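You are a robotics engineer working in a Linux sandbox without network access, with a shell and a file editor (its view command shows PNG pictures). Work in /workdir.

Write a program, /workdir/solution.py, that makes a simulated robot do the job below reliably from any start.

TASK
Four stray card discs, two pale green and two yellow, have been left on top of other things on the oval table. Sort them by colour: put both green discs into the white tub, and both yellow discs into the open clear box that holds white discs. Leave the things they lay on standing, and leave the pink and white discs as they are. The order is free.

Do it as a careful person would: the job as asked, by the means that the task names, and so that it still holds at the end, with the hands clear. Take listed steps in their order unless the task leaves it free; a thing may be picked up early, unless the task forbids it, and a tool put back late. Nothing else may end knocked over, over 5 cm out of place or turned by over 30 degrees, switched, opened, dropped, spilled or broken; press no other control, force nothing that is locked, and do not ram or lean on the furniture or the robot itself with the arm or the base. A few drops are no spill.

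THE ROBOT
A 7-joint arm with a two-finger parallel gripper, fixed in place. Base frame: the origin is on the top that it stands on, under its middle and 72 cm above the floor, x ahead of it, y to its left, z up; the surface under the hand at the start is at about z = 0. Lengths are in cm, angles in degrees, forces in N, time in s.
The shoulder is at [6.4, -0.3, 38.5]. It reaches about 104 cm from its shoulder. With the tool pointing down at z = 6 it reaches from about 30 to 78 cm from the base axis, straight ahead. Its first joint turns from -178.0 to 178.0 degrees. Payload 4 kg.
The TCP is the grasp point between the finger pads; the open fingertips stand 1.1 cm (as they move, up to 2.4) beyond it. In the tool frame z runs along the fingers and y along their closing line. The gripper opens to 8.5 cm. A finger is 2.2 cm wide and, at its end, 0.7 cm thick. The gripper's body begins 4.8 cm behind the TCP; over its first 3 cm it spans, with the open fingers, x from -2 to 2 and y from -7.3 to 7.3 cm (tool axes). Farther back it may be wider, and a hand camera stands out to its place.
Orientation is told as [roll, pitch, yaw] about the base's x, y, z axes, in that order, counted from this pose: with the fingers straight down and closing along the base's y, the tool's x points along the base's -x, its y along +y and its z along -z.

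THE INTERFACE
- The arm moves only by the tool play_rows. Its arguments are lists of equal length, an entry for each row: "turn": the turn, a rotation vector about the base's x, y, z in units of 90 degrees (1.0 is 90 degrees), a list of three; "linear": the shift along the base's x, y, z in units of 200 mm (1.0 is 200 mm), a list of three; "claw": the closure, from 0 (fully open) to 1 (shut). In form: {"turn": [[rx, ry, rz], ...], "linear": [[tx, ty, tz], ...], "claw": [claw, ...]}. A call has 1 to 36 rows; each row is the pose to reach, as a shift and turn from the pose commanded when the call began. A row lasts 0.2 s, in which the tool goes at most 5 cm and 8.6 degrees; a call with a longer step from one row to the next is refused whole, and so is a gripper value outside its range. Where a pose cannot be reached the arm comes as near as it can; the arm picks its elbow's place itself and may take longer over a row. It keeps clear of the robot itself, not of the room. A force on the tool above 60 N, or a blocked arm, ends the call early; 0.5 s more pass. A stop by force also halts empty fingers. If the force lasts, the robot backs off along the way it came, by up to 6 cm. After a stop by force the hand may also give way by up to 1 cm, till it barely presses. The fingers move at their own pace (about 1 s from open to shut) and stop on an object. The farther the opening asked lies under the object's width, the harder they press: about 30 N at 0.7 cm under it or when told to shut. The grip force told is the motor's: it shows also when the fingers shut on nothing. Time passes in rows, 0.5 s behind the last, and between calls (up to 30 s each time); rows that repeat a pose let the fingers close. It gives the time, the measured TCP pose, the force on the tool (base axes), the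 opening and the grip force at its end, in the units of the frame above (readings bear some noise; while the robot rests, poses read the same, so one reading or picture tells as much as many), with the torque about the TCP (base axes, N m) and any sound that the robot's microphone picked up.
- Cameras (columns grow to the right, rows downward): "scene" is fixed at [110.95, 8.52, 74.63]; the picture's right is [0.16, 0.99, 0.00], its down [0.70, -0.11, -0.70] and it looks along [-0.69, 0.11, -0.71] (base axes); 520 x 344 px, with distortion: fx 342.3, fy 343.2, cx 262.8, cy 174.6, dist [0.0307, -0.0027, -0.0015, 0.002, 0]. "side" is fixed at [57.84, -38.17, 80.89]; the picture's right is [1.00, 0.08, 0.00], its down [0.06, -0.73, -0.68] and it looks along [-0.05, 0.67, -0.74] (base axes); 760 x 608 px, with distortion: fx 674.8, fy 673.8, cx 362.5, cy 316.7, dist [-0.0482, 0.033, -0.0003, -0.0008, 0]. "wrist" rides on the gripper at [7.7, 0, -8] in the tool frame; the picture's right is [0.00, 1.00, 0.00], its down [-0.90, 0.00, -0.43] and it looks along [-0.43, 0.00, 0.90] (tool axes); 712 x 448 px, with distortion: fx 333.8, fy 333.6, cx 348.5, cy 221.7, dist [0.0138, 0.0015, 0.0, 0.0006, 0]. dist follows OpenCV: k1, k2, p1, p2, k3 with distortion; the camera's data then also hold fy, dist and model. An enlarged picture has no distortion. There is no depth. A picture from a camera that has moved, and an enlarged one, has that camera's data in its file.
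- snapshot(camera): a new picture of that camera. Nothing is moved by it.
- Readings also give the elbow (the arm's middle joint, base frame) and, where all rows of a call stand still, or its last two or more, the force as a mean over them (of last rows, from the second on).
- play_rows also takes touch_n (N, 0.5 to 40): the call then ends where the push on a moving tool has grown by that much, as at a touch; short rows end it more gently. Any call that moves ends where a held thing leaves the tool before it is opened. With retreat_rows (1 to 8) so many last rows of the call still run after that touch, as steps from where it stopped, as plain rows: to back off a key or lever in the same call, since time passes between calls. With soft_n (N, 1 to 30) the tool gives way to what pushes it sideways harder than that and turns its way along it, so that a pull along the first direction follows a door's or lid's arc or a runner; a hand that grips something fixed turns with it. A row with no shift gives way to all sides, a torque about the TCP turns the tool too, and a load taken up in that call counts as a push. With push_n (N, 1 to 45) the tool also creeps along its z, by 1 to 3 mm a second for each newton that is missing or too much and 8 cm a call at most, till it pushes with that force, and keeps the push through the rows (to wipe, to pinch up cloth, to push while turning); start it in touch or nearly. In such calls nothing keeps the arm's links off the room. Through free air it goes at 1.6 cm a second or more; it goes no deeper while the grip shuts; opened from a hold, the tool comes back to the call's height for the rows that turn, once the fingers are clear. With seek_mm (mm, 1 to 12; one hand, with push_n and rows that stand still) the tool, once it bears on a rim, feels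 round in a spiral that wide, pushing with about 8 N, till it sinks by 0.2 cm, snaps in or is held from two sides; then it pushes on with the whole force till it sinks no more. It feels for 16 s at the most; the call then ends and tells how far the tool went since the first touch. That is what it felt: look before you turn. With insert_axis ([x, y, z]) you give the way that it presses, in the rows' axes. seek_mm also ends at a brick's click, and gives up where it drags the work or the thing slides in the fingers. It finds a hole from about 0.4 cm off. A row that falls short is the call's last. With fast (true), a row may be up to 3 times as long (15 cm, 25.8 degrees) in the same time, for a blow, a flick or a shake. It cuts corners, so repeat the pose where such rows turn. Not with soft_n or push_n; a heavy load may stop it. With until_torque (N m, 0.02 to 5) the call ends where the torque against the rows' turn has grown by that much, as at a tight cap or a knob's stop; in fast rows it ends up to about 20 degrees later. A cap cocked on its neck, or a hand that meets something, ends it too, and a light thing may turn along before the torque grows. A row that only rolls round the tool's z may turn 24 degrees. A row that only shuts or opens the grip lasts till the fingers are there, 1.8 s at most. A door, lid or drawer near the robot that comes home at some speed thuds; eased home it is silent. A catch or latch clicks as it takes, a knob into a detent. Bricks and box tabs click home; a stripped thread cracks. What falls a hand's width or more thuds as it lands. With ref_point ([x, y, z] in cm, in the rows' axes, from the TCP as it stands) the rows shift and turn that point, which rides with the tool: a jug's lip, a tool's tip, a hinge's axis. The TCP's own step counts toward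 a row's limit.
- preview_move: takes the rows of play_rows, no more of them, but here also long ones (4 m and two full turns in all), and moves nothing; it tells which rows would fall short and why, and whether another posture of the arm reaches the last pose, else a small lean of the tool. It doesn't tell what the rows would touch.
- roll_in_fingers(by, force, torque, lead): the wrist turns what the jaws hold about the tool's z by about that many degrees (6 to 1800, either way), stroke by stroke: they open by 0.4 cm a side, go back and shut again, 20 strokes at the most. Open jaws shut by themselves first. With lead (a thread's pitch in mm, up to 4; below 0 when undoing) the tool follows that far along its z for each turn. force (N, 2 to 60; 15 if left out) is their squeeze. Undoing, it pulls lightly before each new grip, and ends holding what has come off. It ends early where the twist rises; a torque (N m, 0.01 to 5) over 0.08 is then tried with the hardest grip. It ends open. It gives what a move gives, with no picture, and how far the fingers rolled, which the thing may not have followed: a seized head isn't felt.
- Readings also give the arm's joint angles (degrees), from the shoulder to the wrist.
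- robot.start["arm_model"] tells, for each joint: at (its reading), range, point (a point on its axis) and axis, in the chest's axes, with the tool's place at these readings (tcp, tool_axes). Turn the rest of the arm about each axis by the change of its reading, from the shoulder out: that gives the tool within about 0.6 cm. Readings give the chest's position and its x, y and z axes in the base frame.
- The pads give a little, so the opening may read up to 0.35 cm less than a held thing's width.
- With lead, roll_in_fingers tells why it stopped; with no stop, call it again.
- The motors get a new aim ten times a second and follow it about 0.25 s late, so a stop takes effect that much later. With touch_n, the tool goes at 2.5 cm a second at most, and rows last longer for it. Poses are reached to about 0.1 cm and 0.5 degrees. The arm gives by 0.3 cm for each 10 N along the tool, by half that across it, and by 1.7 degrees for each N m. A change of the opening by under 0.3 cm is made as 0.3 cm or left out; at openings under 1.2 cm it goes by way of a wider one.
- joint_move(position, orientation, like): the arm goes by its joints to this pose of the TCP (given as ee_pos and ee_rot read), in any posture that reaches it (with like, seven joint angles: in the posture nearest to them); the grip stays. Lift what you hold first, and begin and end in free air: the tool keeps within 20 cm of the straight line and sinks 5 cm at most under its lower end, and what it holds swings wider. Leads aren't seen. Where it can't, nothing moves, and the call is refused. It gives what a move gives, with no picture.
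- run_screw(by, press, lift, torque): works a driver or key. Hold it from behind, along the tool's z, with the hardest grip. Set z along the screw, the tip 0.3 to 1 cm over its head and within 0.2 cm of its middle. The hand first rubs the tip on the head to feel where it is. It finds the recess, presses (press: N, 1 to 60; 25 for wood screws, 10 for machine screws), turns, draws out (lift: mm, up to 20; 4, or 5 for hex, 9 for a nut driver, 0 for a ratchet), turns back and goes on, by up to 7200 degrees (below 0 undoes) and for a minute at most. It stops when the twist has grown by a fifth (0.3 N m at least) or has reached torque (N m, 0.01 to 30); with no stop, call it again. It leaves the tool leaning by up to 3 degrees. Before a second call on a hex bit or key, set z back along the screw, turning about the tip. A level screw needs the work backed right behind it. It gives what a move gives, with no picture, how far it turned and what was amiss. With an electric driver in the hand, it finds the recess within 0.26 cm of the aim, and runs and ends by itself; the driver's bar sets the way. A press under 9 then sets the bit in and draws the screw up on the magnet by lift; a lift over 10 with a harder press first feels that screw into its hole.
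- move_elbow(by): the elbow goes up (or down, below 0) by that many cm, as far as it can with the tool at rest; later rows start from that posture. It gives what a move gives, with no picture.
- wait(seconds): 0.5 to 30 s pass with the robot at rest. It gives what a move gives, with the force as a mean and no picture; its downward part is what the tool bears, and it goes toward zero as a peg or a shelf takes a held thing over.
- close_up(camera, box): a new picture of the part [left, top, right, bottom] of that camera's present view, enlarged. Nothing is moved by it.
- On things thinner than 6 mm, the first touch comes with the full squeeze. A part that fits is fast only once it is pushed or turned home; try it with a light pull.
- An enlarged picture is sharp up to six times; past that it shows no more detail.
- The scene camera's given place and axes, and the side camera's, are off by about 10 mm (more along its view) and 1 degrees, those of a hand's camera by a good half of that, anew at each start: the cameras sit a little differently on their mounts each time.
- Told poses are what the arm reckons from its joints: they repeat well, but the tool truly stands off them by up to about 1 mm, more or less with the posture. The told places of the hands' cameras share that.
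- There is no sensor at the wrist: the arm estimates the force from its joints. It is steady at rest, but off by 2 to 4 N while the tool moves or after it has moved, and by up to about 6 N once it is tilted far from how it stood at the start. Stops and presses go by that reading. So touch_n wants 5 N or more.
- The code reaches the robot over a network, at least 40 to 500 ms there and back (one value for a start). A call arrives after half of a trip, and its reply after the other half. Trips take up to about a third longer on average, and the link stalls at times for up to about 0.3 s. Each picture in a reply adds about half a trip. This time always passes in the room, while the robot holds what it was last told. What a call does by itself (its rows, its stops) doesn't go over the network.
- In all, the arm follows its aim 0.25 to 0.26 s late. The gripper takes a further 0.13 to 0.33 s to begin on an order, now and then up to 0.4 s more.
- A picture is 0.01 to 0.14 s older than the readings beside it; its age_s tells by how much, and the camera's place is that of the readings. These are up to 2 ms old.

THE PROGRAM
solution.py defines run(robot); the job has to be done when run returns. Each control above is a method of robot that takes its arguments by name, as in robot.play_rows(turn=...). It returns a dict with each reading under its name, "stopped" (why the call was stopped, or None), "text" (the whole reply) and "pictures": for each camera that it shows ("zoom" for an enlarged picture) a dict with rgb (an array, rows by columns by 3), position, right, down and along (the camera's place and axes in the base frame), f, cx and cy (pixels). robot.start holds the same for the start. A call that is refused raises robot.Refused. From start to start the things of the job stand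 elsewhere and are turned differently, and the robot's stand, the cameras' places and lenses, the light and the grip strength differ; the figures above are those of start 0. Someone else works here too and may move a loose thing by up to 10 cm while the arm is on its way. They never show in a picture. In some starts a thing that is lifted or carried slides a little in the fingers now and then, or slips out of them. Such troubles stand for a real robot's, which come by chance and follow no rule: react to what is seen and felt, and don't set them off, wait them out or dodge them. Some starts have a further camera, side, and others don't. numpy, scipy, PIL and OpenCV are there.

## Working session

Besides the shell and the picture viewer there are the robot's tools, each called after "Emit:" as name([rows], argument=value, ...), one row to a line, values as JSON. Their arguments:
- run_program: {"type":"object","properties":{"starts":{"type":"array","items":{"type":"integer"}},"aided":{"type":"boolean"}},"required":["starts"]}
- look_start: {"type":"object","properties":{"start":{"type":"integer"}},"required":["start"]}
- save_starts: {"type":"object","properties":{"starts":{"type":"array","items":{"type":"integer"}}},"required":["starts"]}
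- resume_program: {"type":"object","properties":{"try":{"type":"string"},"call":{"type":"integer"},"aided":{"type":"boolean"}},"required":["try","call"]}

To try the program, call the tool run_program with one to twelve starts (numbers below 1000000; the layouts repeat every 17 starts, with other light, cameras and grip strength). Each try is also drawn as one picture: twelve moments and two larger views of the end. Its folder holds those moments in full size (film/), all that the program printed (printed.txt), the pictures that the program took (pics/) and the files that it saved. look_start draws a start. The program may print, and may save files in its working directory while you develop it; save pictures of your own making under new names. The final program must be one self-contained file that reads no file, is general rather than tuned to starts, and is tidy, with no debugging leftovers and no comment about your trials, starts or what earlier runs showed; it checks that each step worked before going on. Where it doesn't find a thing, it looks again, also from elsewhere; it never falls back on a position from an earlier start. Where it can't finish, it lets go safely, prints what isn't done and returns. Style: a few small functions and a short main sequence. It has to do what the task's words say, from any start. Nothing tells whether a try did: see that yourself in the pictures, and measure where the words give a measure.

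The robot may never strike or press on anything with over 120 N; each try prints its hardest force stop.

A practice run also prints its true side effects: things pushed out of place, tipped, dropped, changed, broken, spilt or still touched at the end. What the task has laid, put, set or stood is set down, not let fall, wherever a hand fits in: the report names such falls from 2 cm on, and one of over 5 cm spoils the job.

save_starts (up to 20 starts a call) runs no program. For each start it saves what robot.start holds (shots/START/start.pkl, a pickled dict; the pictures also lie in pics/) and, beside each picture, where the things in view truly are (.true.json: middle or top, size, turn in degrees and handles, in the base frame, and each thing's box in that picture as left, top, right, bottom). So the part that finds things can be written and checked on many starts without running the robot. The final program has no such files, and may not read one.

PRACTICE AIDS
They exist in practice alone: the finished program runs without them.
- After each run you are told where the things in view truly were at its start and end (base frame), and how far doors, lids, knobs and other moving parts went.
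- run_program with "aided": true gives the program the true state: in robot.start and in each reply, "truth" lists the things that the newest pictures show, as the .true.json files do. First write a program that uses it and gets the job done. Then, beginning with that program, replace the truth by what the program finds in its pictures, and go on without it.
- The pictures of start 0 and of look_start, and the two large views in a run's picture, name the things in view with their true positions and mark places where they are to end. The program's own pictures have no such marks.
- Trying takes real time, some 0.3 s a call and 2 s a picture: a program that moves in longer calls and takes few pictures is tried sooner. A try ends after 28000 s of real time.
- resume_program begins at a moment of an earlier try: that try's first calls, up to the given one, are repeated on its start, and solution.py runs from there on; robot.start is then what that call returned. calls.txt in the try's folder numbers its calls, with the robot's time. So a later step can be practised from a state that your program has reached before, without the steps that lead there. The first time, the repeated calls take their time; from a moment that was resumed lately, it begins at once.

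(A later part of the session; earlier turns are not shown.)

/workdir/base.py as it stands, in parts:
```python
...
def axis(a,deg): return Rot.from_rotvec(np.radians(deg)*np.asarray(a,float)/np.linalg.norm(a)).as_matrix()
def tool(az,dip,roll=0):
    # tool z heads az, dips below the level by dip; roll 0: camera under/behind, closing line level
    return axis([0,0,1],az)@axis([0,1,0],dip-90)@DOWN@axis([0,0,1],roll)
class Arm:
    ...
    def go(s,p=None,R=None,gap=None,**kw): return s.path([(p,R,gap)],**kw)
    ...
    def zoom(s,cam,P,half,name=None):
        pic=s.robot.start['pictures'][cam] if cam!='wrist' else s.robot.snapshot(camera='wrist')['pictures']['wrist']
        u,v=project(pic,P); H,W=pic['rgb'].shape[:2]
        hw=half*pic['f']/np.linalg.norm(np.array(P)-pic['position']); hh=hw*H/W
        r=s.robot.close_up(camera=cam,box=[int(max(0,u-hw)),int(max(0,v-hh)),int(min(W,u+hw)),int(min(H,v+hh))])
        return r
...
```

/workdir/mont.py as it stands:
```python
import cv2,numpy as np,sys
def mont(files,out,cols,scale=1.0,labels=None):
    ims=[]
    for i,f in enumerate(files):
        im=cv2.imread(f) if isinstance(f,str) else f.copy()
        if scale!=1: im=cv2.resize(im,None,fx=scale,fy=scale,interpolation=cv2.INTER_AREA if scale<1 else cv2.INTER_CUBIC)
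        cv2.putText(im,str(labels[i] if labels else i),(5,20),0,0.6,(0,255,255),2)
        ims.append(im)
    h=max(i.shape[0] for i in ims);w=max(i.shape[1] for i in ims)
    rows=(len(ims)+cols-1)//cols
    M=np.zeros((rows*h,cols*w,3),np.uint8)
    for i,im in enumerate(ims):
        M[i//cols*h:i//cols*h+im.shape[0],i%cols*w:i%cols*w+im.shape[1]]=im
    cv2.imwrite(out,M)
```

View /workdir/m1.png

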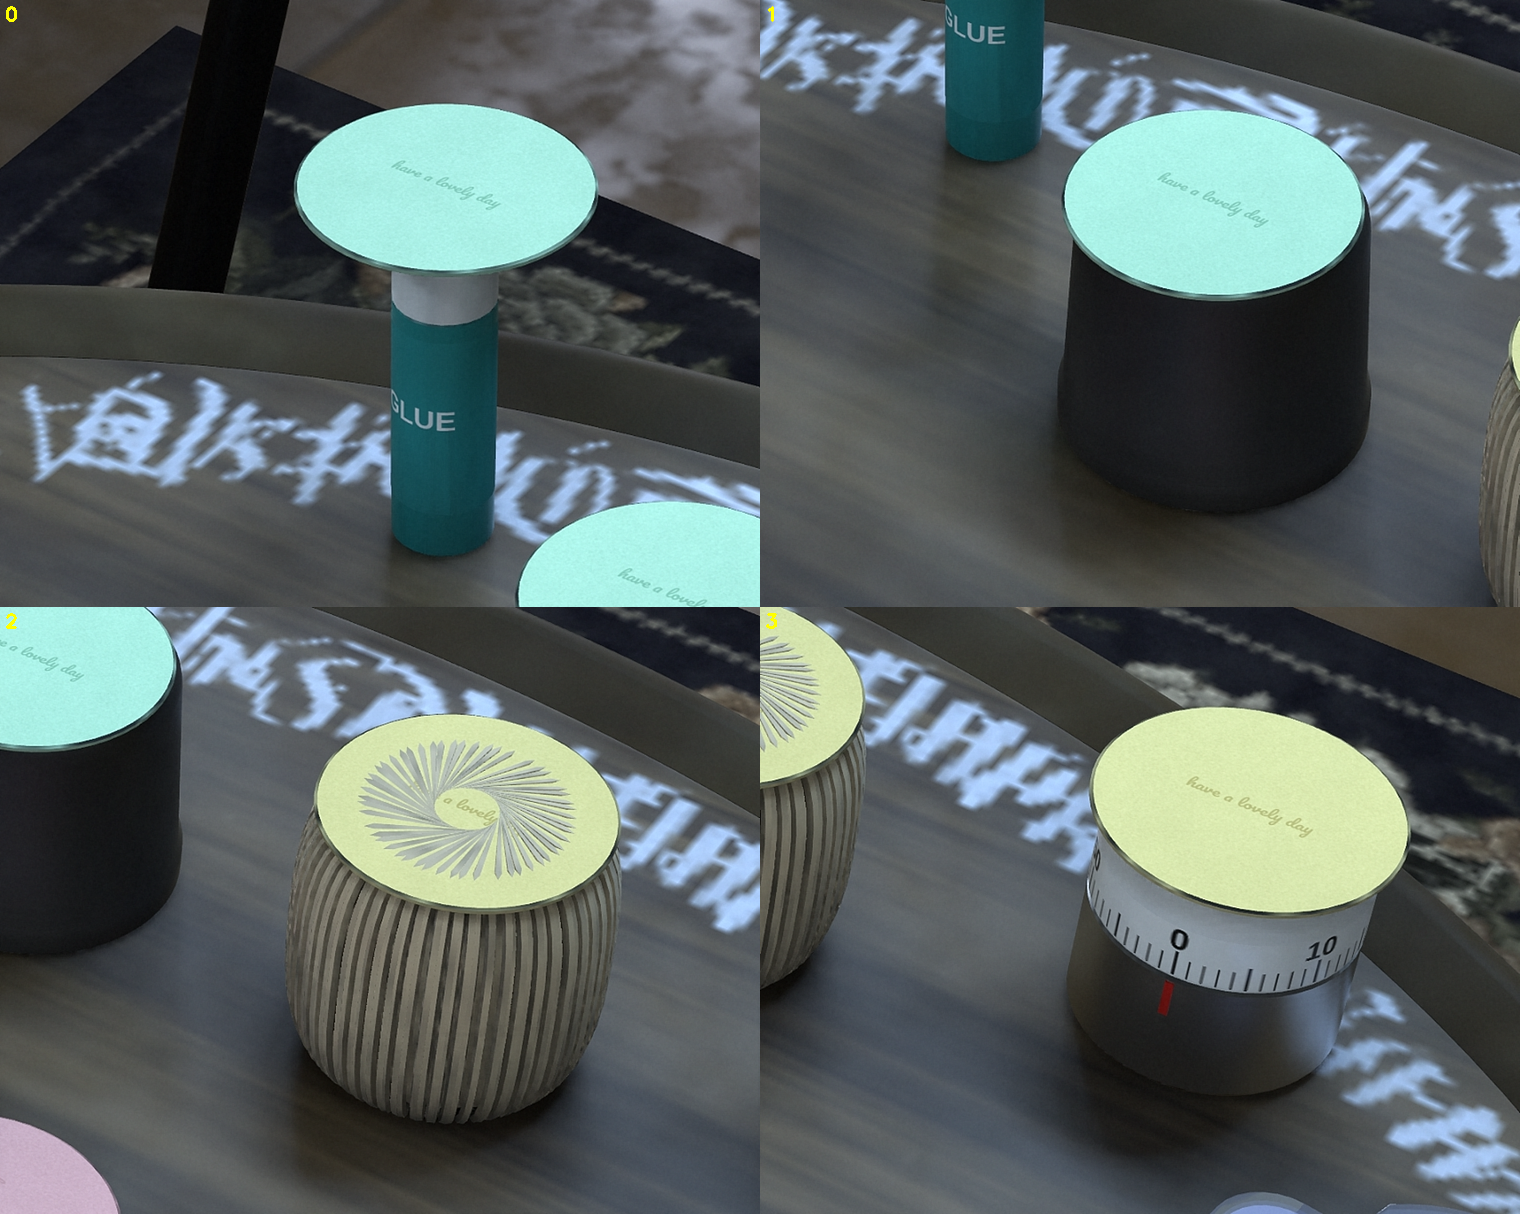

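```bash
cd /workdir; cat > kin.py <<'E'
class Kin:
    def __init__(s,start):
        m=start['arm_model']; C=np.array(start['chest axes']).T; c=np.array(start['chest position'])
        s.at=np.array(m['at']); s.lo,s.hi=np.array(m['range']).T
        s.pt=np.array(m['point'])@C.T+c; s.ax=np.array(m['axis'])@C.T; s.ax/=np.linalg.norm(s.ax,axis=1)[:,None]
        s.tcp=C@m['tcp']+c; s.R=C@np.array(m['tool_axes']).T
    def fk(s,q):
        R=np.eye(3);t=np.zeros(3);P=[];A=[]
        Ms=Rot.from_rotvec(s.ax*np.radians(q-s.at)[:,None]).as_matrix()
        for M,p,a in zip(Ms,s.pt,s.ax):
            P.append(R@p+t);A.append(R@a)
            t=t+R@(p-M@p);R=R@M
        return R@s.tcp+t,R@s.R,np.array(P),np.array(A)
    def ik(s,p,R,q,n=60):
        q=np.array(q,float)
        for _ in range(n):
            x,X,P,A=s.fk(q)
            e=np.r_[p-x,30*Rot.from_matrix(R@X.T).as_rotvec()]
            if np.linalg.norm(e)<0.02: return q
            J=np.vstack([np.cross(A,x-P).T,30*A.T])
            e*=min(1,10/np.linalg.norm(e))
            free=np.ones(7,bool)
            for k in range(2):
                d=np.degrees((J*free).T@np.linalg.solve((J*free)@(J*free).T+0.5*np.eye(6),e))
                hit=((q+d>s.hi)|(q+d<s.lo))&free
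                if not hit.any(): break
                free&=~hit
            q=np.clip(q+d,s.lo,s.hi)
        return None
E
cat > t1.py <<'E'
exec(open('base.py').read());exec(open('kin.py').read())
s=pickle.load(open('shots/1/start.pkl','rb'));k=Kin(s)
print(k.fk(np.array([36.7, 4.3, 3.2, 134.4, 19.7, 12.1, 152.9]))[0])
print(k.fk(np.array([-15.0, 15.9, -43.4, 145.2, -9.4, -18.2, 168.1]))[0])
print(k.fk(np.zeros(7))[2],k.fk(np.zeros(7))[0],k.fk(np.zeros(7))[1])
for sh in [(0,0),(7,0)]:
  for d in [(49.9,47.7,9.8),(52.7,35.7,6.7),(61.2,27.9,7.1),(72.1,22.6,6.3)]:
    d=np.array(d)+[*sh,0]
    az0=np.degrees(np.arctan2(d[1],d[0]-6))
    for dip in (5,15):
      for daz in (-60,-30,0,30,60):
        R=tool(az0+daz,dip,-90); p=d-R[:,2]*5
        q=k.ik(p,R,[az0,40,0,120,0,-60,0],150)
        print(d,dip,daz,None if q is None else (q.round(0),k.fk(q)[2][3].round(0)))
E
python3 t1.py
```

```text
[39.95 19.97 30.05]
[41.46 19.34 27.61]
[[  5.99  -0.01  25.64]
 [  5.99  -0.55  38.47]
 [  5.99  -1.19  59.51]
 [  5.99  -0.55  80.55]
 [  5.98   0.09 101.39]
 [  5.98   0.11 111.98]
 [  5.98   0.13 128.73]] [  5.97   0.12 142.93] [[-1.  0. -0.]
 [-0. -1. -0.]
 [-0. -0.  1.]]
[49.9 47.7  9.8] 5 -60 (array([  62.,   94.,  -39.,   65.,  -59., -113.,  -57.]), array([26., 37., 36.]))
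[49.9 47.7  9.8] 5 -30 (array([  51.,   90.,  -31.,  103.,  -35., -113.,  -72.]), array([33., 32., 39.]))
[49.9 47.7  9.8] 5 0 (array([  26.,   91.,  -22.,  118.,   19., -105.,  -60.]), array([44., 18., 38.]))
[49.9 47.7  9.8] 5 30 (array([  4.,  85., -19., 103.,  67., -70., -75.]), array([48.,  3., 42.]))
[49.9 47.7  9.8] 5 60 (array([   3.,   89.,  -22.,   66.,  116.,  -72., -121.]), array([48.,  1., 39.]))
[49.9 47.7  9.8] 15 -60 (array([  60.,   87.,  -40.,   72.,  -66., -106.,  -58.]), array([28., 36., 41.]))
[49.9 47.7  9.8] 15 -30 (array([  46.,   84.,  -37.,  108.,  -37., -105.,  -66.]), array([35., 30., 43.]))
[49.9 47.7  9.8] 15 0 (array([ 26.,  81., -25., 123.,   9., -93., -61.]), array([44., 18., 45.]))
[49.9 47.7  9.8] 15 30 (array([  3.,  78., -24., 109.,  62., -56., -74.]), array([47.,  1., 48.]))
[49.9 47.7  9.8] 15 60 (array([   1.,   83.,  -27.,   72.,  123.,  -60., -126.]), array([48.,  0., 44.]))
[52.7 35.7  6.7] 5 -60 (array([  56.,   95.,  -33.,   74.,  -69., -114.,  -70.]), array([30., 34., 35.]))
[52.7 35.7  6.7] 5 -30 (array([  52.,   92.,  -20.,  108.,  -47., -113.,  -90.]), array([32., 33., 37.]))
[52.7 35.7  6.7] 5 0 (array([  16.,   99.,  -18.,  122.,   24., -116.,  -58.]), array([46., 11., 32.]))
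[52.7 35.7  6.7] 5 30 (array([ -7.,  90., -12., 108.,  69., -79., -69.]), array([48., -5., 39.]))
[52.7 35.7  6.7] 5 60 (array([ -10.,   90.,  -17.,   74.,  114.,  -74., -111.]), array([47., -8., 39.]))
[52.7 35.7  6.7] 15 -60 (array([  49.,   91.,  -44.,   81.,  -65., -114.,  -67.]), array([34., 31., 38.]))
[52.7 35.7  6.7] 15 -30 (array([  39.,   90.,  -36.,  114.,  -38., -115.,  -75.]), array([39., 26., 39.]))
[52.7 35.7  6.7] 15 0 (array([  16.,   90.,  -21.,  129.,   14., -106.,  -60.]), array([47., 11., 39.]))
[52.7 35.7  6.7] 15 30 (array([ -8.,  82., -17., 115.,  63., -66., -68.]), array([47., -6., 45.]))
[52.7 35.7  6.7] 15 60 (array([ -11.,   83.,  -21.,   81.,  118.,  -61., -114.]), array([47., -9., 44.]))
[61.2 27.9  7.1] 5 -60 (array([  44.,   95.,  -35.,   69.,  -65., -112.,  -64.]), array([37., 29., 35.]))
[61.2 27.9  7.1] 5 -30 (array([  39.,   90.,  -21.,  105.,  -44., -110.,  -85.]), array([39., 26., 38.]))
[61.2 27.9  7.1] 5 0 (array([   5.,   96.,  -20.,  118.,   22., -110.,  -59.]), array([48.,  3., 34.]))
[61.2 27.9  7.1] 5 30 (array([-16.,  89., -15., 105.,  68., -75., -72.]), array([ 46., -12.,  40.]))
[61.2 27.9  7.1] 5 60 (array([ -19.,   91.,  -19.,   69.,  114.,  -74., -116.]), array([ 46., -14.,  38.]))
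[61.2 27.9  7.1] 15 -60 (array([  39.,   91.,  -42.,   76.,  -65., -110.,  -63.]), array([39., 26., 39.]))
[61.2 27.9  7.1] 15 -30 (array([  26.,   89.,  -38.,  110.,  -35., -111.,  -69.]), array([44., 18., 39.]))
[61.2 27.9  7.1] 15 0 (array([  6.,  87., -22., 125.,  12., -99., -61.]), array([48.,  3., 41.]))
[61.2 27.9  7.1] 15 30 (array([-18.,  81., -20., 111.,  62., -61., -71.]), array([ 45., -13.,  45.]))
[61.2 27.9  7.1] 15 60 (array([ -20.,   84.,  -23.,   76.,  120.,  -61., -120.]), array([ 45., -15.,  43.]))
[72.1 22.6  6.3] 5 -60 (array([  36.,  101.,  -40.,   48.,  -53., -106.,  -48.]), array([40., 23., 31.]))
[72.1 22.6  6.3] 5 -30 (array([  18.,   96.,  -36.,   91.,  -24., -108.,  -61.]), array([46., 12., 34.]))
[72.1 22.6  6.3] 5 0 (array([ -2.,  93., -24., 106.,  18., -95., -61.]), array([48., -2., 36.]))
[72.1 22.6  6.3] 5 30 (array([-21.,  90., -21.,  91.,  67., -66., -81.]), array([ 45., -16.,  39.]))
[72.1 22.6  6.3] 5 60 (array([ -20.,   97.,  -22.,   48.,  116.,  -75., -129.]), array([ 45., -15.,  33.]))
[72.1 22.6  6.3] 15 -60 (array([  33.,   93.,  -39.,   56.,  -63., -100.,  -50.]), array([42., 22., 37.]))
[72.1 22.6  6.3] 15 -30 (array([ 18.,  88., -36.,  97., -34., -98., -62.]), array([46., 12., 41.]))
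[72.1 22.6  6.3] 15 0 (array([ -2.,  85., -26., 112.,  10., -84., -61.]), array([48., -2., 43.]))
[72.1 22.6  6.3] 15 30 (array([-23.,  84., -27.,  97.,  64., -51., -79.]), array([ 44., -17.,  43.]))
[72.1 22.6  6.3] 15 60 (array([ -22.,   90.,  -27.,   57.,  125.,  -63., -133.]), array([ 45., -16.,  39.]))
[56.9 47.7  9.8] 5 -60 (array([  59.,   97.,  -39.,   53.,  -55., -108.,  -49.]), array([28., 35., 34.]))
[56.9 47.7  9.8] 5 -30 (array([  42.,   92.,  -37.,   95.,  -27., -109.,  -61.]), array([38., 28., 38.]))
[56.9 47.7  9.8] 5 0 (array([ 22.,  89., -25., 110.,  16., -95., -61.]), array([45., 15., 40.]))
[56.9 47.7  9.8] 5 30 (array([  2.,  86., -23.,  95.,  67., -64., -80.]), array([48.,  1., 42.]))
[56.9 47.7  9.8] 5 60 (array([   2.,   93.,  -24.,   54.,  117.,  -73., -129.]), array([48.,  1., 37.]))
[56.9 47.7  9.8] 15 -60 (array([  57.,   89.,  -38.,   60.,  -66., -101.,  -49.]), array([29., 35., 40.]))
[56.9 47.7  9.8] 15 -30 (array([ 42.,  83., -36., 100., -37., -97., -62.]), array([37., 27., 44.]))
[56.9 47.7  9.8] 15 0 (array([ 22.,  80., -27., 115.,   7., -83., -61.]), array([45., 15., 46.]))
[56.9 47.7  9.8] 15 30 (array([ -0.,  79., -29., 100.,  63., -49., -79.]), array([47., -1., 46.]))
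[56.9 47.7  9.8] 15 60 (array([   1.,   86.,  -29.,   61.,  127.,  -62., -135.]), array([48., -0., 42.]))
[59.7 35.7  6.7] 5 -60 (array([  51.,   97.,  -34.,   62.,  -63., -110.,  -60.]), array([33., 32., 34.]))
[59.7 35.7  6.7] 5 -30 (array([  37.,   94.,  -31.,  100.,  -32., -114.,  -72.]), array([40., 25., 36.]))
[59.7 35.7  6.7] 5 0 (array([  12.,   95.,  -21.,  114.,   20., -105.,  -60.]), array([47.,  8., 35.]))
[59.7 35.7  6.7] 5 30 (array([ -8.,  89., -17., 100.,  67., -72., -75.]), array([48., -7., 39.]))
[59.7 35.7  6.7] 5 60 (array([ -10.,   93.,  -20.,   63.,  115.,  -74., -120.]), array([47., -8., 37.]))
[59.7 35.7  6.7] 15 -60 (array([  46.,   91.,  -41.,   70.,  -64., -107.,  -58.]), array([36., 30., 38.]))
[59.7 35.7  6.7] 15 -30 (array([  32.,   89.,  -37.,  106.,  -34., -107.,  -66.]), array([42., 22., 40.]))
[59.7 35.7  6.7] 15 0 (array([ 12.,  86., -24., 120.,  11., -94., -61.]), array([47.,  8., 42.]))
[59.7 35.7  6.7] 15 30 (array([-10.,  82., -22., 106.,  62., -58., -73.]), array([47., -8., 45.]))
[59.7 35.7  6.7] 15 60 (array([ -12.,   86.,  -24.,   70.,  122.,  -62., -124.]), array([47., -9., 42.]))
[68.2 27.9  7.1] 5 -60 (array([  40.,  100.,  -41.,   54.,  -54., -109.,  -51.]), array([38., 26., 32.]))
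[68.2 27.9  7.1] 5 -30 (array([  23.,   96.,  -37.,   95.,  -24., -111.,  -62.]), array([45., 16., 35.]))
[68.2 27.9  7.1] 5 0 (array([  3.,  93., -23., 110.,  19., -98., -61.]), array([48.,  2., 37.]))
[68.2 27.9  7.1] 5 30 (array([-17.,  89., -20.,  95.,  67., -68., -79.]), array([ 46., -13.,  39.]))
[68.2 27.9  7.1] 5 60 (array([ -17.,   95.,  -22.,   54.,  116.,  -74., -126.]), array([ 46., -13.,  35.]))
[68.2 27.9  7.1] 15 -60 (array([  38.,   92.,  -39.,   62.,  -64., -102.,  -52.]), array([40., 25., 38.]))
[68.2 27.9  7.1] 15 -30 (array([  23.,   87.,  -36.,  100.,  -34., -100.,  -63.]), array([45., 16., 41.]))
[68.2 27.9  7.1] 15 0 (array([  3.,  84., -25., 115.,  10., -87., -61.]), array([48.,  2., 43.]))
[68.2 27.9  7.1] 15 30 (array([-19.,  82., -25., 101.,  63., -53., -77.]), array([ 45., -14.,  45.]))
[68.2 27.9  7.1] 15 60 (array([ -19.,   88.,  -27.,   62.,  124.,  -62., -131.]), array([ 46., -14.,  40.]))
[79.1 22.6  6.3] 5 -60 (array([ 40., 108., -38.,  19., -54., -93., -33.]), array([37., 25., 26.]))
[79.1 22.6  6.3] 5 -30 (array([ 17.,  96., -35.,  79., -24., -97., -57.]), array([46., 12., 35.]))
[79.1 22.6  6.3] 5 0 (array([ -3.,  92., -26.,  95.,  16., -83., -63.]), array([48., -3., 37.]))
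[79.1 22.6  6.3] 5 30 (array([-20.,  92., -26.,  79.,  70., -58., -89.]), array([ 45., -15.,  37.]))
[79.1 22.6  6.3] 5 60 (array([ -14.,  106.,  -24.,   20.,  118.,  -81., -146.]), array([ 45., -11.,  27.]))
[79.1 22.6  6.3] 15 -60 (array([ 35.,  98., -37.,  34., -64., -91., -36.]), array([40., 23., 33.]))
[79.1 22.6  6.3] 15 -30 (array([ 17.,  87., -35.,  84., -34., -87., -56.]), array([46., 12., 41.]))
[79.1 22.6  6.3] 15 0 (array([ -3.,  84., -28., 100.,   8., -72., -61.]), array([48., -3., 43.]))
[79.1 22.6  6.3] 15 30 (array([-23.,  87., -33.,  84.,  69., -41., -86.]), array([ 44., -17.,  41.]))
[79.1 22.6  6.3] 15 60 (array([ -17.,   97.,  -30.,   34.,  131.,  -69., -147.]), array([ 46., -13.,  34.]))
```

View /workdir/runs/003_start1/film.png

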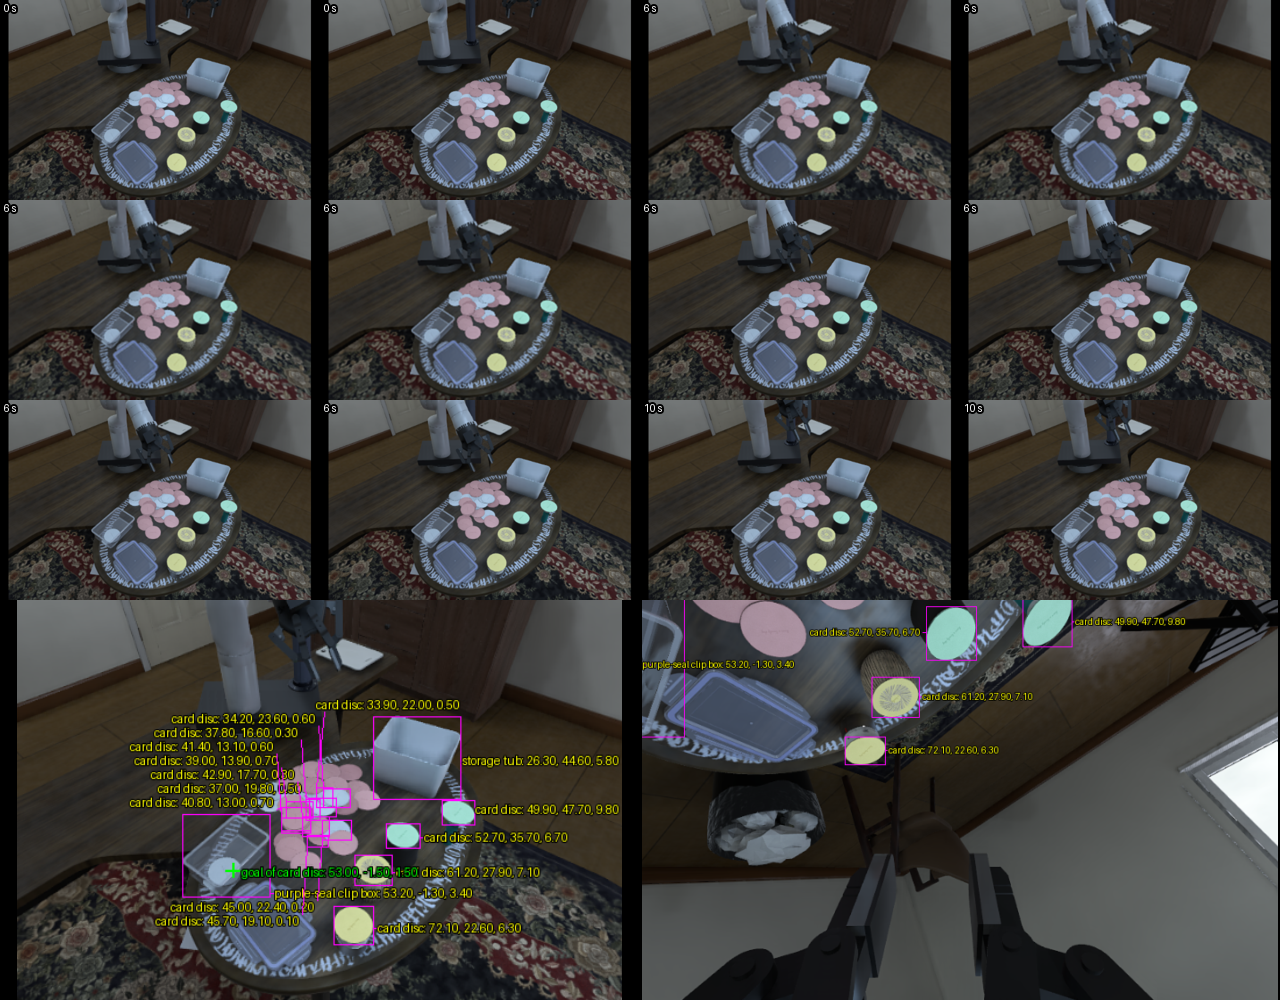

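```bash
cd /workdir; cat > e2.py <<'E'
def run(robot):
    a=Arm(robot);k=Kin(robot.start)
    def jm(p,R,seed):
        q=k.ik(np.array(p,float),R,seed,200); print('plan',q); return a.jm(p,R,q)
    cam=robot.start['pictures']['side']
    # hand square to the side camera
    P=np.array([52,5,30.]); v=P-cam['position']; v/=np.linalg.norm(v)
    z=np.array([1,0,-0.7]); z-=v*(z@v); z/=np.linalg.norm(z)
    R=np.array([-v,np.cross(z,-v),z]).T
    jm(P,R,[0,30,0,100,0,-30,60])
    a.go(gap=0,hold=6); a.zoom('side',P-z*9,19)
    a.go(gap=2.5,hold=6); a.zoom('side',P-z*9,19)
    R2=R@axis([0,0,1],90)
    a.go(R=R2,gap=2.5,hold=2); a.zoom('side',P-z*9,19)
    pickle.dump(dict(P=P,R=R,R2=R2),open('hand.pkl','wb'))
    print(P,R,R2)
    D=np.array([(49.9,47.7,9.8),(52.7,35.7,6.7),(61.2,27.9,7.1),(72.1,22.6,6.3)])
    for d,az in ((D[3],25),(D[2],35),(D[1],45)):
        R=tool(az,15,90); h=np.array([np.cos(np.radians(az)),np.sin(np.radians(az)),0])
        p=d-h*7.5+[0,0,0.5]
        jm(p+[0,0,10],R,[0,80,-20,115,20,-80,100])
        a.go(p,step=2)
        robot.snapshot(camera='wrist');robot.snapshot(camera='side')
        a.zoom('wrist',d-h*2,7)
        a.go(p+[0,0,10])
E
cat base.py kin.py e2.py > solution.py
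```

```text
(no output)
```

Emit:
run_program(starts=[1], aided=true)

```text
start 1: the program ran to its end; ended at 47 s after 28 calls; force stops 0; side effects: none; picture: runs/004_start1/film.png
truly, at the start (base frame, cm): card disc middle [72.1, 22.6, 6.3], turned -45.0 degrees; purple-seal clip box middle [53.2, -1.3, 3.4], turned -39.0 degrees; card disc middle [61.2, 27.9, 7.1], turned -45.0 degrees; card disc middle [52.7, 35.7, 6.7], turned -45.0 degrees; storage tub middle [26.3, 44.6, 5.8], turned -32.0 degrees; card disc middle [49.9, 47.7, 9.8], turned -45.0 degrees; card disc middle [25.8, 41.4, 0.4], turned 134.0 degrees; card disc middle [24.4, 28.2, 0.1], turned -118.0 degrees; card disc middle [31.3, 29.4, 0.1], turned -43.0 degrees; card disc middle [35.4, 31.3, 0.2], turned -109.0 degrees; glue stick cap middle [49.9, 47.7, 8.3], turned -45.0 degrees; card disc middle [29.8, 23.8, 0.3], turned 13.0 degrees; card disc middle [26.6, 49.5, 0.4], turned 140.0 degrees; card disc middle [24.0, 22.5, 0.3], turned 55.0 degrees; card disc middle [34.2, 23.6, 0.6], turned -29.0 degrees; card disc middle [36.8, 25.5, 0.2], turned 115.0 degrees
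truly, at the end (base frame, cm): card disc middle [72.1, 22.6, 6.3], turned -45.0 degrees; purple-seal clip box middle [53.2, -1.3, 3.4], turned -39.0 degrees; card disc middle [61.2, 27.9, 7.1], turned -45.0 degrees; card disc middle [52.7, 35.7, 6.7], turned -45.0 degrees; storage tub middle [26.3, 44.6, 5.8], turned -32.0 degrees; card disc middle [49.9, 47.7, 9.8], turned -45.0 degrees; flask cup middle [53.0, 36.1, 3.3], turned -45.0 degrees; card disc middle [48.8, 23.7, 0.3], turned -126.0 degrees; card disc middle [45.0, 22.4, 0.2], turned -82.0 degrees; glue stick cap middle [49.9, 47.7, 8.3], turned -45.0 degrees; ball of twine middle [61.2, 27.9, 3.5], turned -45.0 degrees; card disc middle [36.8, 25.5, 0.2], turned 115.0 degrees; card disc middle [45.7, 19.1, 0.1], turned -180.0 degrees; card disc middle [35.4, 31.3, 0.2], turned -109.0 degrees; card disc middle [42.9, 17.7, 0.3], turned 47.0 degrees; glue stick middle [49.9, 47.7, 4.5], turned -45.0 degrees
truly, parts that move: purple lid three-dot clip turns from 90 (shut) to 0 (open) degrees: 12 at the start, 12 to 12 on the way, 12 at the end; purple lid two-dot clip turns from 90 (shut) to 0 (open) degrees: -5 at the start, -5 to -5 on the way, -5 at the end; dial turns from 0 (shut) to 355 (open) degrees: 0 at the start, 0 to 0 on the way, 0 at the end; purple lid one-dot clip turns from 90 (shut) to 0 (open) degrees: -4 at the start, -4 to -4 on the way, -4 at the end; purple lid four-dot clip turns from 90 (shut) to 0 (open) degrees: 6 at the start, 6 to 6 on the way, 6 at the end
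plan [ 21.5   49.16 -33.06 133.49 -78.08 -98.57 -42.77]
t9.3 p [52.03  5.03 30.04] err [0.03 0.03 0.04] 0.3 F [-0.4, -2.6, -3.5] gap 8.5 0.0 q [24.1, 47.6, -29.3, 133.6, -78.4, -95.3, -42.9] 
t12.5 p [52.04  5.03 29.96] err [ 0.04  0.03 -0.04] 0.2 F [-1.3, -2.3, -3.5] gap 0.0 20.7 q [24.3, 48.1, -29.0, 133.6, -78.3, -95.7, -43.6] 
t15.3 p [52.04  5.03 29.96] err [ 0.04  0.03 -0.04] 0.2 F [-1.3, -2.3, -3.5] gap 2.5 0.2 q [24.3, 48.1, -29.0, 133.6, -78.3, -95.7, -43.6] 
t19.1 p [52.    5.03 30.05] err [0.   0.03 0.05] 0.2 F [-1.1, -3.6, -2.2] gap 2.5 0.0 q [20.8, 49.6, -34.2, 133.4, -78.1, -99.6, -132.8] 
[52.  5. 30.] [[-0.29 -0.52  0.8 ]
 [-0.73 -0.43 -0.54]
 [ 0.62 -0.74 -0.26]] [[-0.52  0.29  0.8 ]
 [-0.43  0.73 -0.54]
 [-0.74 -0.62 -0.26]]
plan [ -1.06  67.94 -16.26 123.76  14.61 -80.93 107.91]
t32.0 p [65.27 19.37 16.83] err [-0.03 -0.06  0.03] 0.3 F [-0.4, -1.7, -1.7] gap 2.5 0.1 q [0.4, 67.5, -14.5, 123.9, 14.3, -81.5, 105.9] 
t33.8 p [65.23 19.48  6.8 ] err [-0.07  0.05 -0.  ] 0.3 F [0.8, -1.9, -0.2] gap 2.5 0.1 q [1.4, 82.6, -12.1, 114.7, 17.4, -87.1, 106.9] 
t35.8 p [65.31 19.44 16.85] err [0.01 0.01 0.05] 0.3 F [-0.2, -0.4, -2.0] gap 2.5 0.1 q [0.5, 67.4, -14.4, 123.9, 14.1, -81.3, 105.8] 
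plan [  1.91  70.57 -14.99 136.97  22.18 -93.64 113.91]
t37.3 p [54.98 23.62 17.59] err [-0.08  0.02 -0.01] 0.2 F [0.8, -0.9, -1.5] gap 2.5 0.0 q [3.4, 70.3, -13.5, 137.2, 21.6, -94.5, 112.2] 
t39.3 p [55.01 23.57  7.64] err [-0.05 -0.03  0.04] 0.2 F [0.4, -0.9, -1.8] gap 2.5 0.1 q [4.3, 86.1, -10.4, 126.8, 25.6, -99.7, 113.8] 
t41.4 p [55.02 23.58 17.57] err [-0.04 -0.02 -0.03] 0.2 F [0.4, -1.9, -1.6] gap 2.5 0.0 q [3.3, 70.3, -13.5, 137.1, 21.8, -94.5, 112.2] 
plan [   9.92   75.15  -16.53  141.57   24.21 -100.29  120.02]
t42.6 p [47.38 30.39 17.19] err [-0.02 -0.01 -0.01] 0.3 F [0.3, -1.2, 0.3] gap 2.5 0.0 q [11.7, 74.5, -14.8, 141.7, 23.5, -101.1, 117.8] 
t44.5 p [47.39 30.43  7.2 ] err [-0.01  0.03  0.  ] 0.2 F [0.3, -1.5, -1.9] gap 2.5 0.0 q [12.6, 89.9, -11.0, 130.3, 28.1, -104.9, 118.9] 
t46.5 p [47.35 30.39 17.22] err [-0.05 -0.01  0.02] 0.3 F [0.1, -0.7, -0.5] gap 2.5 0.1 q [11.5, 74.5, -14.9, 141.8, 23.5, -101.1, 117.9]
```

```bash
cd /workdir; ls runs/004_start1/pics | grep png | tr '\n' ' '; python3 -c "
from mont import *
import glob
z=sorted(glob.glob('runs/004_start1/pics/*zoom*.png'))
mont(z[:3],'m1.png',3,0.85)
w=sorted(glob.glob('runs/004_start1/pics/*wrist*.png'))[1::2]
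mont(w+z[3:],'m2.png',3,0.9)
"
```

```text
000_scene.png 000_side.png 000_wrist.png 004_zoom.png 007_zoom.png 009_zoom.png 013_wrist.png 014_side.png 015_wrist.png 016_zoom.png 021_wrist.png 022_side.png 023_wrist.png 024_zoom.png 029_wrist.png 030_side.png 031_wrist.png 032_zoom.png 
```

View /workdir/m1.png

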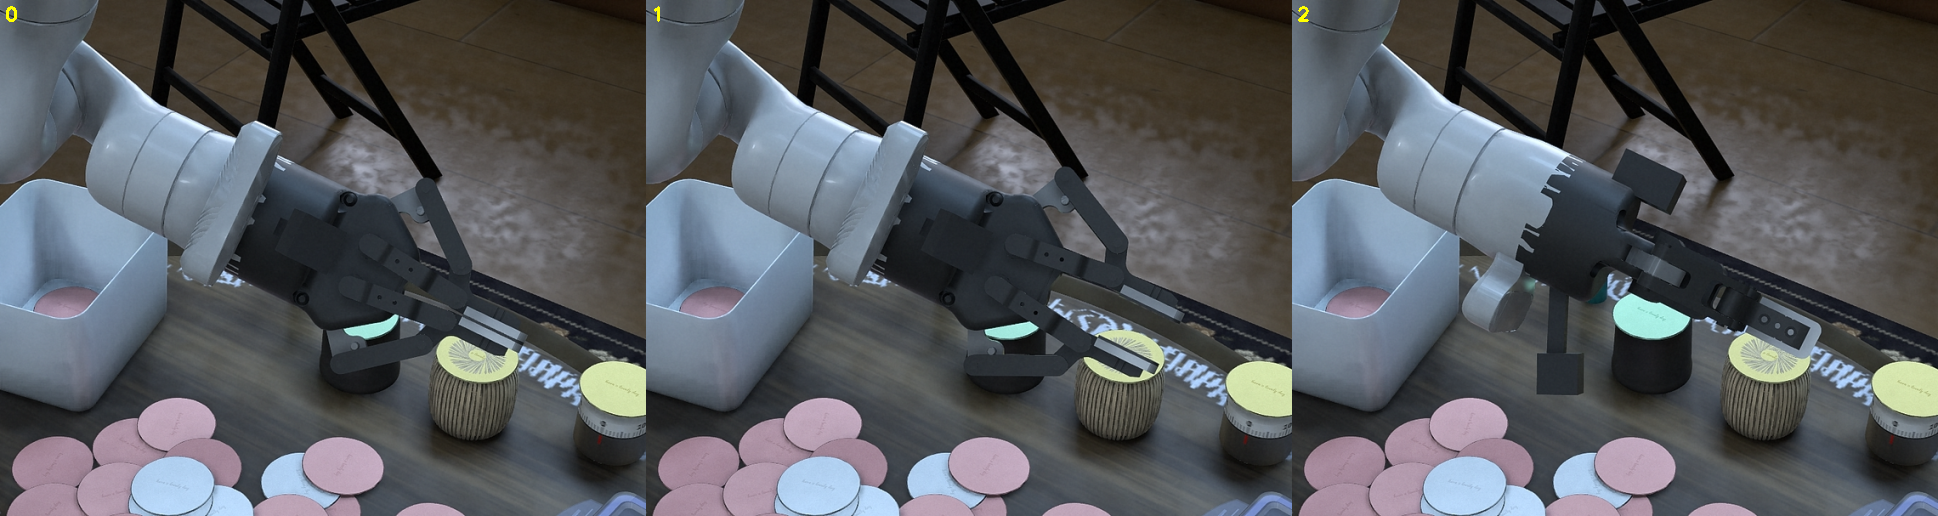

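View /workdir/m2.png

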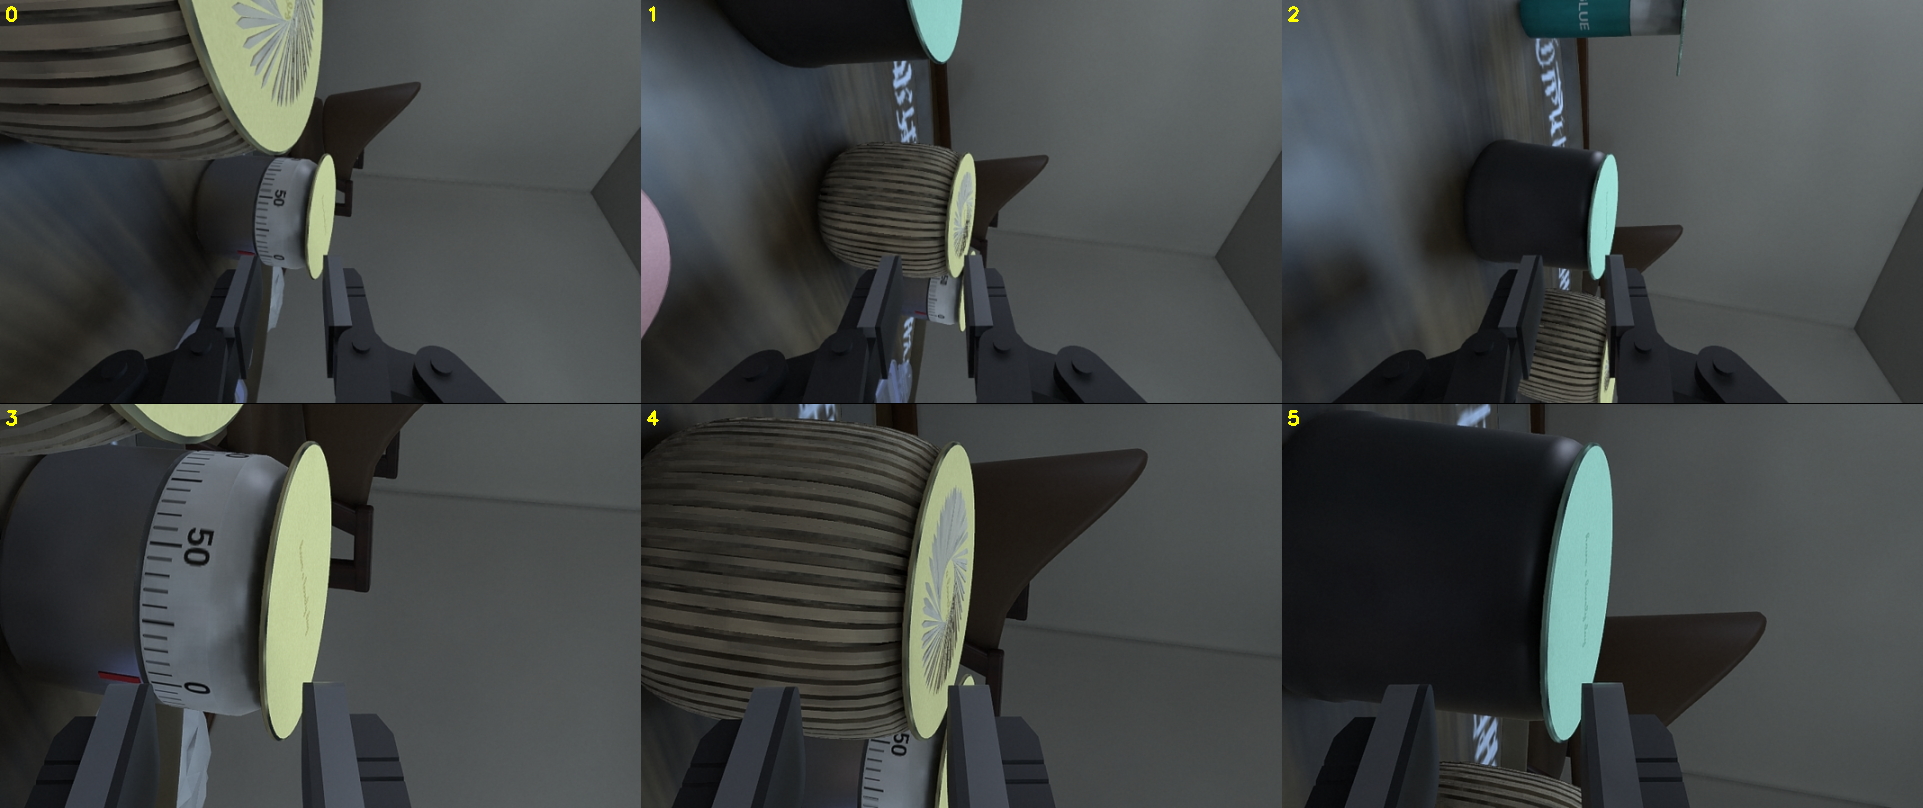

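```bash
cd /workdir; cat >> base.py <<'E'
def truth(r,near=None,rad=8):
    T=r.get('truth')
    if T is None: return []
    if isinstance(T,dict): T=[t for v in T.values() for t in (v['things'] if isinstance(v,dict) else v)]
    out=[]
    for t in T:
        if near is None or np.linalg.norm((np.array(t['centre'])-near)[:2])<rad:
            k=(t['name'],t['centre'],t.get('yaw'),t.get('tilt'),t.get('foot_top_z'))
            if k not in out: out.append(k)
    return out
def head(az): return np.array([np.cos(np.radians(az)),np.sin(np.radians(az)),0])
UP=np.array([0,0,1.])
E
cat > e3.py <<'E'
def run(robot):
    a=Arm(robot);k=Kin(robot.start)
    print(type(robot.start['truth']))
    def jm(p,R,seed):
        q=k.ik(np.array(p,float),R,seed,200); print('plan',q); return a.jm(p,R,q)
    D=np.array([(49.9,47.7,9.87),(52.7,35.7,6.76),(61.2,27.9,7.14),(72.1,22.6,6.34)])
    a.go(gap=0,hold=0)
    for d,az in ((D[3],25),(D[2],35),(D[1],45)):
        R=tool(az,60,90); h=head(az)
        tip=R[:,2]*2.4
        p=d+h*1.2-tip+UP*0.2
        jm(p+UP*8,R,[az,50,0,90,0,0,90])
        a.go(p+UP*0.5,step=2)
        for dz in (0.3,0.2,0.15,0.1,0.05,0,-0.05,-0.1,-0.15):
            print(dz,end=' ');a.go(p+UP*dz,hold=0)
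        print('drag')
        a.zoom('wrist',d,7)
        for i in range(4):
            a.go(a.p-h*0.5,step=0.2,hold=0)
        a.go(a.p+UP*1,step=0.3)
        print(truth(robot.snapshot(camera='wrist'),d,5))
        a.go(a.p+UP*7)
        print(truth(robot.snapshot(camera='side'),d,5))
E
cat base.py kin.py e3.py > solution.py
cat > lastlog.sh <<'E'
cat $(ls -d runs/*/ | tail -1)printed.txt
E
```

```text
(no output)
```

Emit:
run_program(starts=[1], aided=true)

```text
start 1: the program ran to its end; ended at 60 s after 64 calls; force stops 0; side effects: card disc was let fall 5 cm into its place; card disc was let fall 3 cm into its place; picture: runs/005_start1/film.png
truly, at the start (base frame, cm): card disc middle [72.1, 22.6, 6.3], turned -45.0 degrees; purple-seal clip box middle [53.2, -1.3, 3.4], turned -39.0 degrees; card disc middle [61.2, 27.9, 7.1], turned -45.0 degrees; card disc middle [52.7, 35.7, 6.7], turned -45.0 degrees; storage tub middle [26.3, 44.6, 5.8], turned -32.0 degrees; card disc middle [49.9, 47.7, 9.8], turned -45.0 degrees; card disc middle [25.8, 41.4, 0.4], turned 134.0 degrees; card disc middle [24.4, 28.2, 0.1], turned -118.0 degrees; card disc middle [31.3, 29.4, 0.1], turned -43.0 degrees; card disc middle [35.4, 31.3, 0.2], turned -109.0 degrees; glue stick cap middle [49.9, 47.7, 8.3], turned -45.0 degrees; card disc middle [29.8, 23.8, 0.3], turned 13.0 degrees; card disc middle [26.6, 49.5, 0.4], turned 140.0 degrees; card disc middle [24.0, 22.5, 0.3], turned 55.0 degrees; card disc middle [34.2, 23.6, 0.6], turned -29.0 degrees; card disc middle [36.8, 25.5, 0.2], turned 115.0 degrees
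truly, at the end (base frame, cm): card disc middle [65.8, 20.2, 0.1], turned -41.0 degrees; purple-seal clip box middle [53.2, -1.3, 3.4], turned -39.0 degrees; card disc middle [57.5, 24.9, 3.1], turned -42.0 degrees; card disc middle [51.4, 34.4, 6.7], turned -45.0 degrees; storage tub middle [26.3, 44.6, 5.8], turned -32.0 degrees; card disc middle [49.9, 47.7, 9.8], turned -45.0 degrees; flask cup middle [51.9, 34.9, 3.3], turned -45.0 degrees; ball of twine middle [61.3, 28.1, 3.5], turned -44.0 degrees; glue stick middle [49.9, 47.7, 4.5], turned -45.0 degrees; card disc middle [48.8, 23.7, 0.3], turned -126.0 degrees; card disc middle [45.0, 22.4, 0.2], turned -82.0 degrees; card disc middle [35.4, 31.3, 0.2], turned -109.0 degrees; card disc middle [45.7, 19.1, 0.1], turned -180.0 degrees; card disc middle [36.8, 25.5, 0.2], turned 115.0 degrees; card disc middle [42.9, 17.7, 0.3], turned 47.0 degrees; card disc middle [54.3, 14.9, 0.2], turned -90.0 degrees
truly, parts that move: dial turns from 0 (shut) to 355 (open) degrees: 0 at the start, 0 to 0.3 on the way, 0.3 at the end; purple lid one-dot clip turns from 90 (shut) to 0 (open) degrees: -4 at the start, -4 to -4 on the way, -4 at the end; purple lid two-dot clip turns from 90 (shut) to 0 (open) degrees: -5 at the start, -5 to -5 on the way, -5 at the end; purple lid four-dot clip turns from 90 (shut) to 0 (open) degrees: 6 at the start, 6 to 6 on the way, 6 at the end
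-0.04  0.01  0.01] 0.1 F [1.1, 0.5, 0.9] gap 0.0 18.7 q [28.2, 40.7, -9.2, 108.2, 6.9, 2.0, 94.6] 
t44.2 p [52.73 35.71  9.52] err [ 0.03  0.01 -0.02] 0.2 F [0.0, -0.5, 0.2] gap 0.0 19.4 q [29.9, 50.2, -6.6, 108.7, 8.1, -8.1, 94.0] 
0.3 t45.0 p [52.73 35.7   9.39] err [0.03 0.   0.05] 0.2 F [0.4, -0.2, 0.0] gap 0.0 19.2 q [29.9, 50.4, -6.6, 108.7, 8.1, -8.3, 94.0] 
0.2 t45.8 p [52.73 35.68  9.25] err [ 0.03 -0.02  0.01] 0.2 F [0.4, -0.5, 0.3] gap 0.0 19.1 q [29.9, 50.6, -6.5, 108.7, 8.1, -8.4, 94.0] 
0.15 t46.6 p [52.72 35.71  9.16] err [ 0.02  0.01 -0.03] 0.2 F [0.6, -0.4, 0.8] gap 0.0 19.0 q [29.9, 50.7, -6.5, 108.7, 8.1, -8.6, 94.0] 
0.1 t47.4 p [52.71 35.7   9.15] err [0.01 0.   0.01] 0.2 F [0.6, -0.4, 0.8] gap 0.0 18.5 q [29.9, 50.7, -6.5, 108.7, 8.1, -8.6, 94.0] 
0.05 t48.2 p [52.71 35.7   9.15] err [0.01 0.   0.06] 0.2 F [0.6, -0.3, 0.7] gap 0.0 19.3 q [29.9, 50.7, -6.5, 108.7, 8.1, -8.6, 94.0] 
0 t49.0 p [52.71 35.69  9.06] err [ 0.01 -0.01  0.02] 0.2 F [0.8, -0.2, 0.5] gap 0.0 19.1 q [30.0, 50.8, -6.5, 108.7, 8.1, -8.7, 94.0] 
-0.05 t49.8 p [52.71 35.68  9.06] err [ 0.01 -0.02  0.07] 0.2 F [0.9, -0.2, 0.5] gap 0.0 18.7 q [30.0, 50.8, -6.5, 108.7, 8.1, -8.7, 94.0] 
-0.1 t50.6 p [52.72 35.69  9.04] err [ 0.02 -0.01  0.1 ] 0.1 F [0.8, -0.2, 2.1] gap 0.0 18.7 q [30.0, 50.9, -6.5, 108.7, 8.1, -8.8, 94.0] 
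-0.15 t51.4 p [52.72 35.69  9.03] err [ 0.02 -0.01  0.14] 0.1 F [1.2, 0.1, 2.4] gap 0.0 18.6 q [30.0, 50.9, -6.5, 108.7, 8.1, -8.9, 94.0] 
drag
t53.0 p [52.38 35.4   9.02] err [0.03 0.05 0.13] 0.2 F [1.9, 1.0, 3.6] gap 0.0 19.2 q [30.0, 50.6, -6.4, 109.7, 8.2, -9.8, 94.0] 
t54.2 p [51.97 35.04  9.01] err [-0.02  0.05  0.12] 0.2 F [2.0, 1.2, 3.5] gap 0.0 19.1 q [29.9, 50.4, -6.3, 110.8, 8.3, -10.5, 94.0] 
t55.4 p [51.65 34.64  9.03] err [0.01 0.   0.14] 0.1 F [2.1, 1.4, 2.0] gap 0.0 18.9 q [29.7, 50.2, -6.2, 111.7, 8.4, -11.1, 93.9] 
t56.6 p [51.22 34.26  9.02] err [-0.07 -0.03  0.13] 0.1 F [0.6, 0.8, 3.3] gap 0.0 19.3 q [29.6, 49.9, -6.1, 112.7, 8.5, -11.9, 93.9] 
t58.2 p [51.27 34.35  9.88] err [-0.02  0.06 -0.01] 0.2 F [-1.0, 0.3, 0.6] gap 0.0 19.6 q [29.5, 48.7, -6.4, 112.6, 8.6, -10.5, 93.7] 
[('card disc', [51.4, 34.4, 6.7], -45.0, 0, [6.6, 6.8]), ('flask cup', [51.9, 34.9, 3.3], -45.0, 0, [0.0, 6.6])]
t59.5 p [51.27 34.32 16.89] err [-0.02  0.03  0.  ] 0.2 F [-0.2, 1.3, -1.3] gap 0.0 18.8 q [27.4, 39.5, -9.5, 112.0, 9.7, -0.4, 92.3] 
[('card disc', [51.4, 34.4, 6.7], -45.0, 0, [6.6, 6.8]), ('flask cup', [51.9, 34.9, 3.3], -45.0, 0, [0.0, 6.6])]
```

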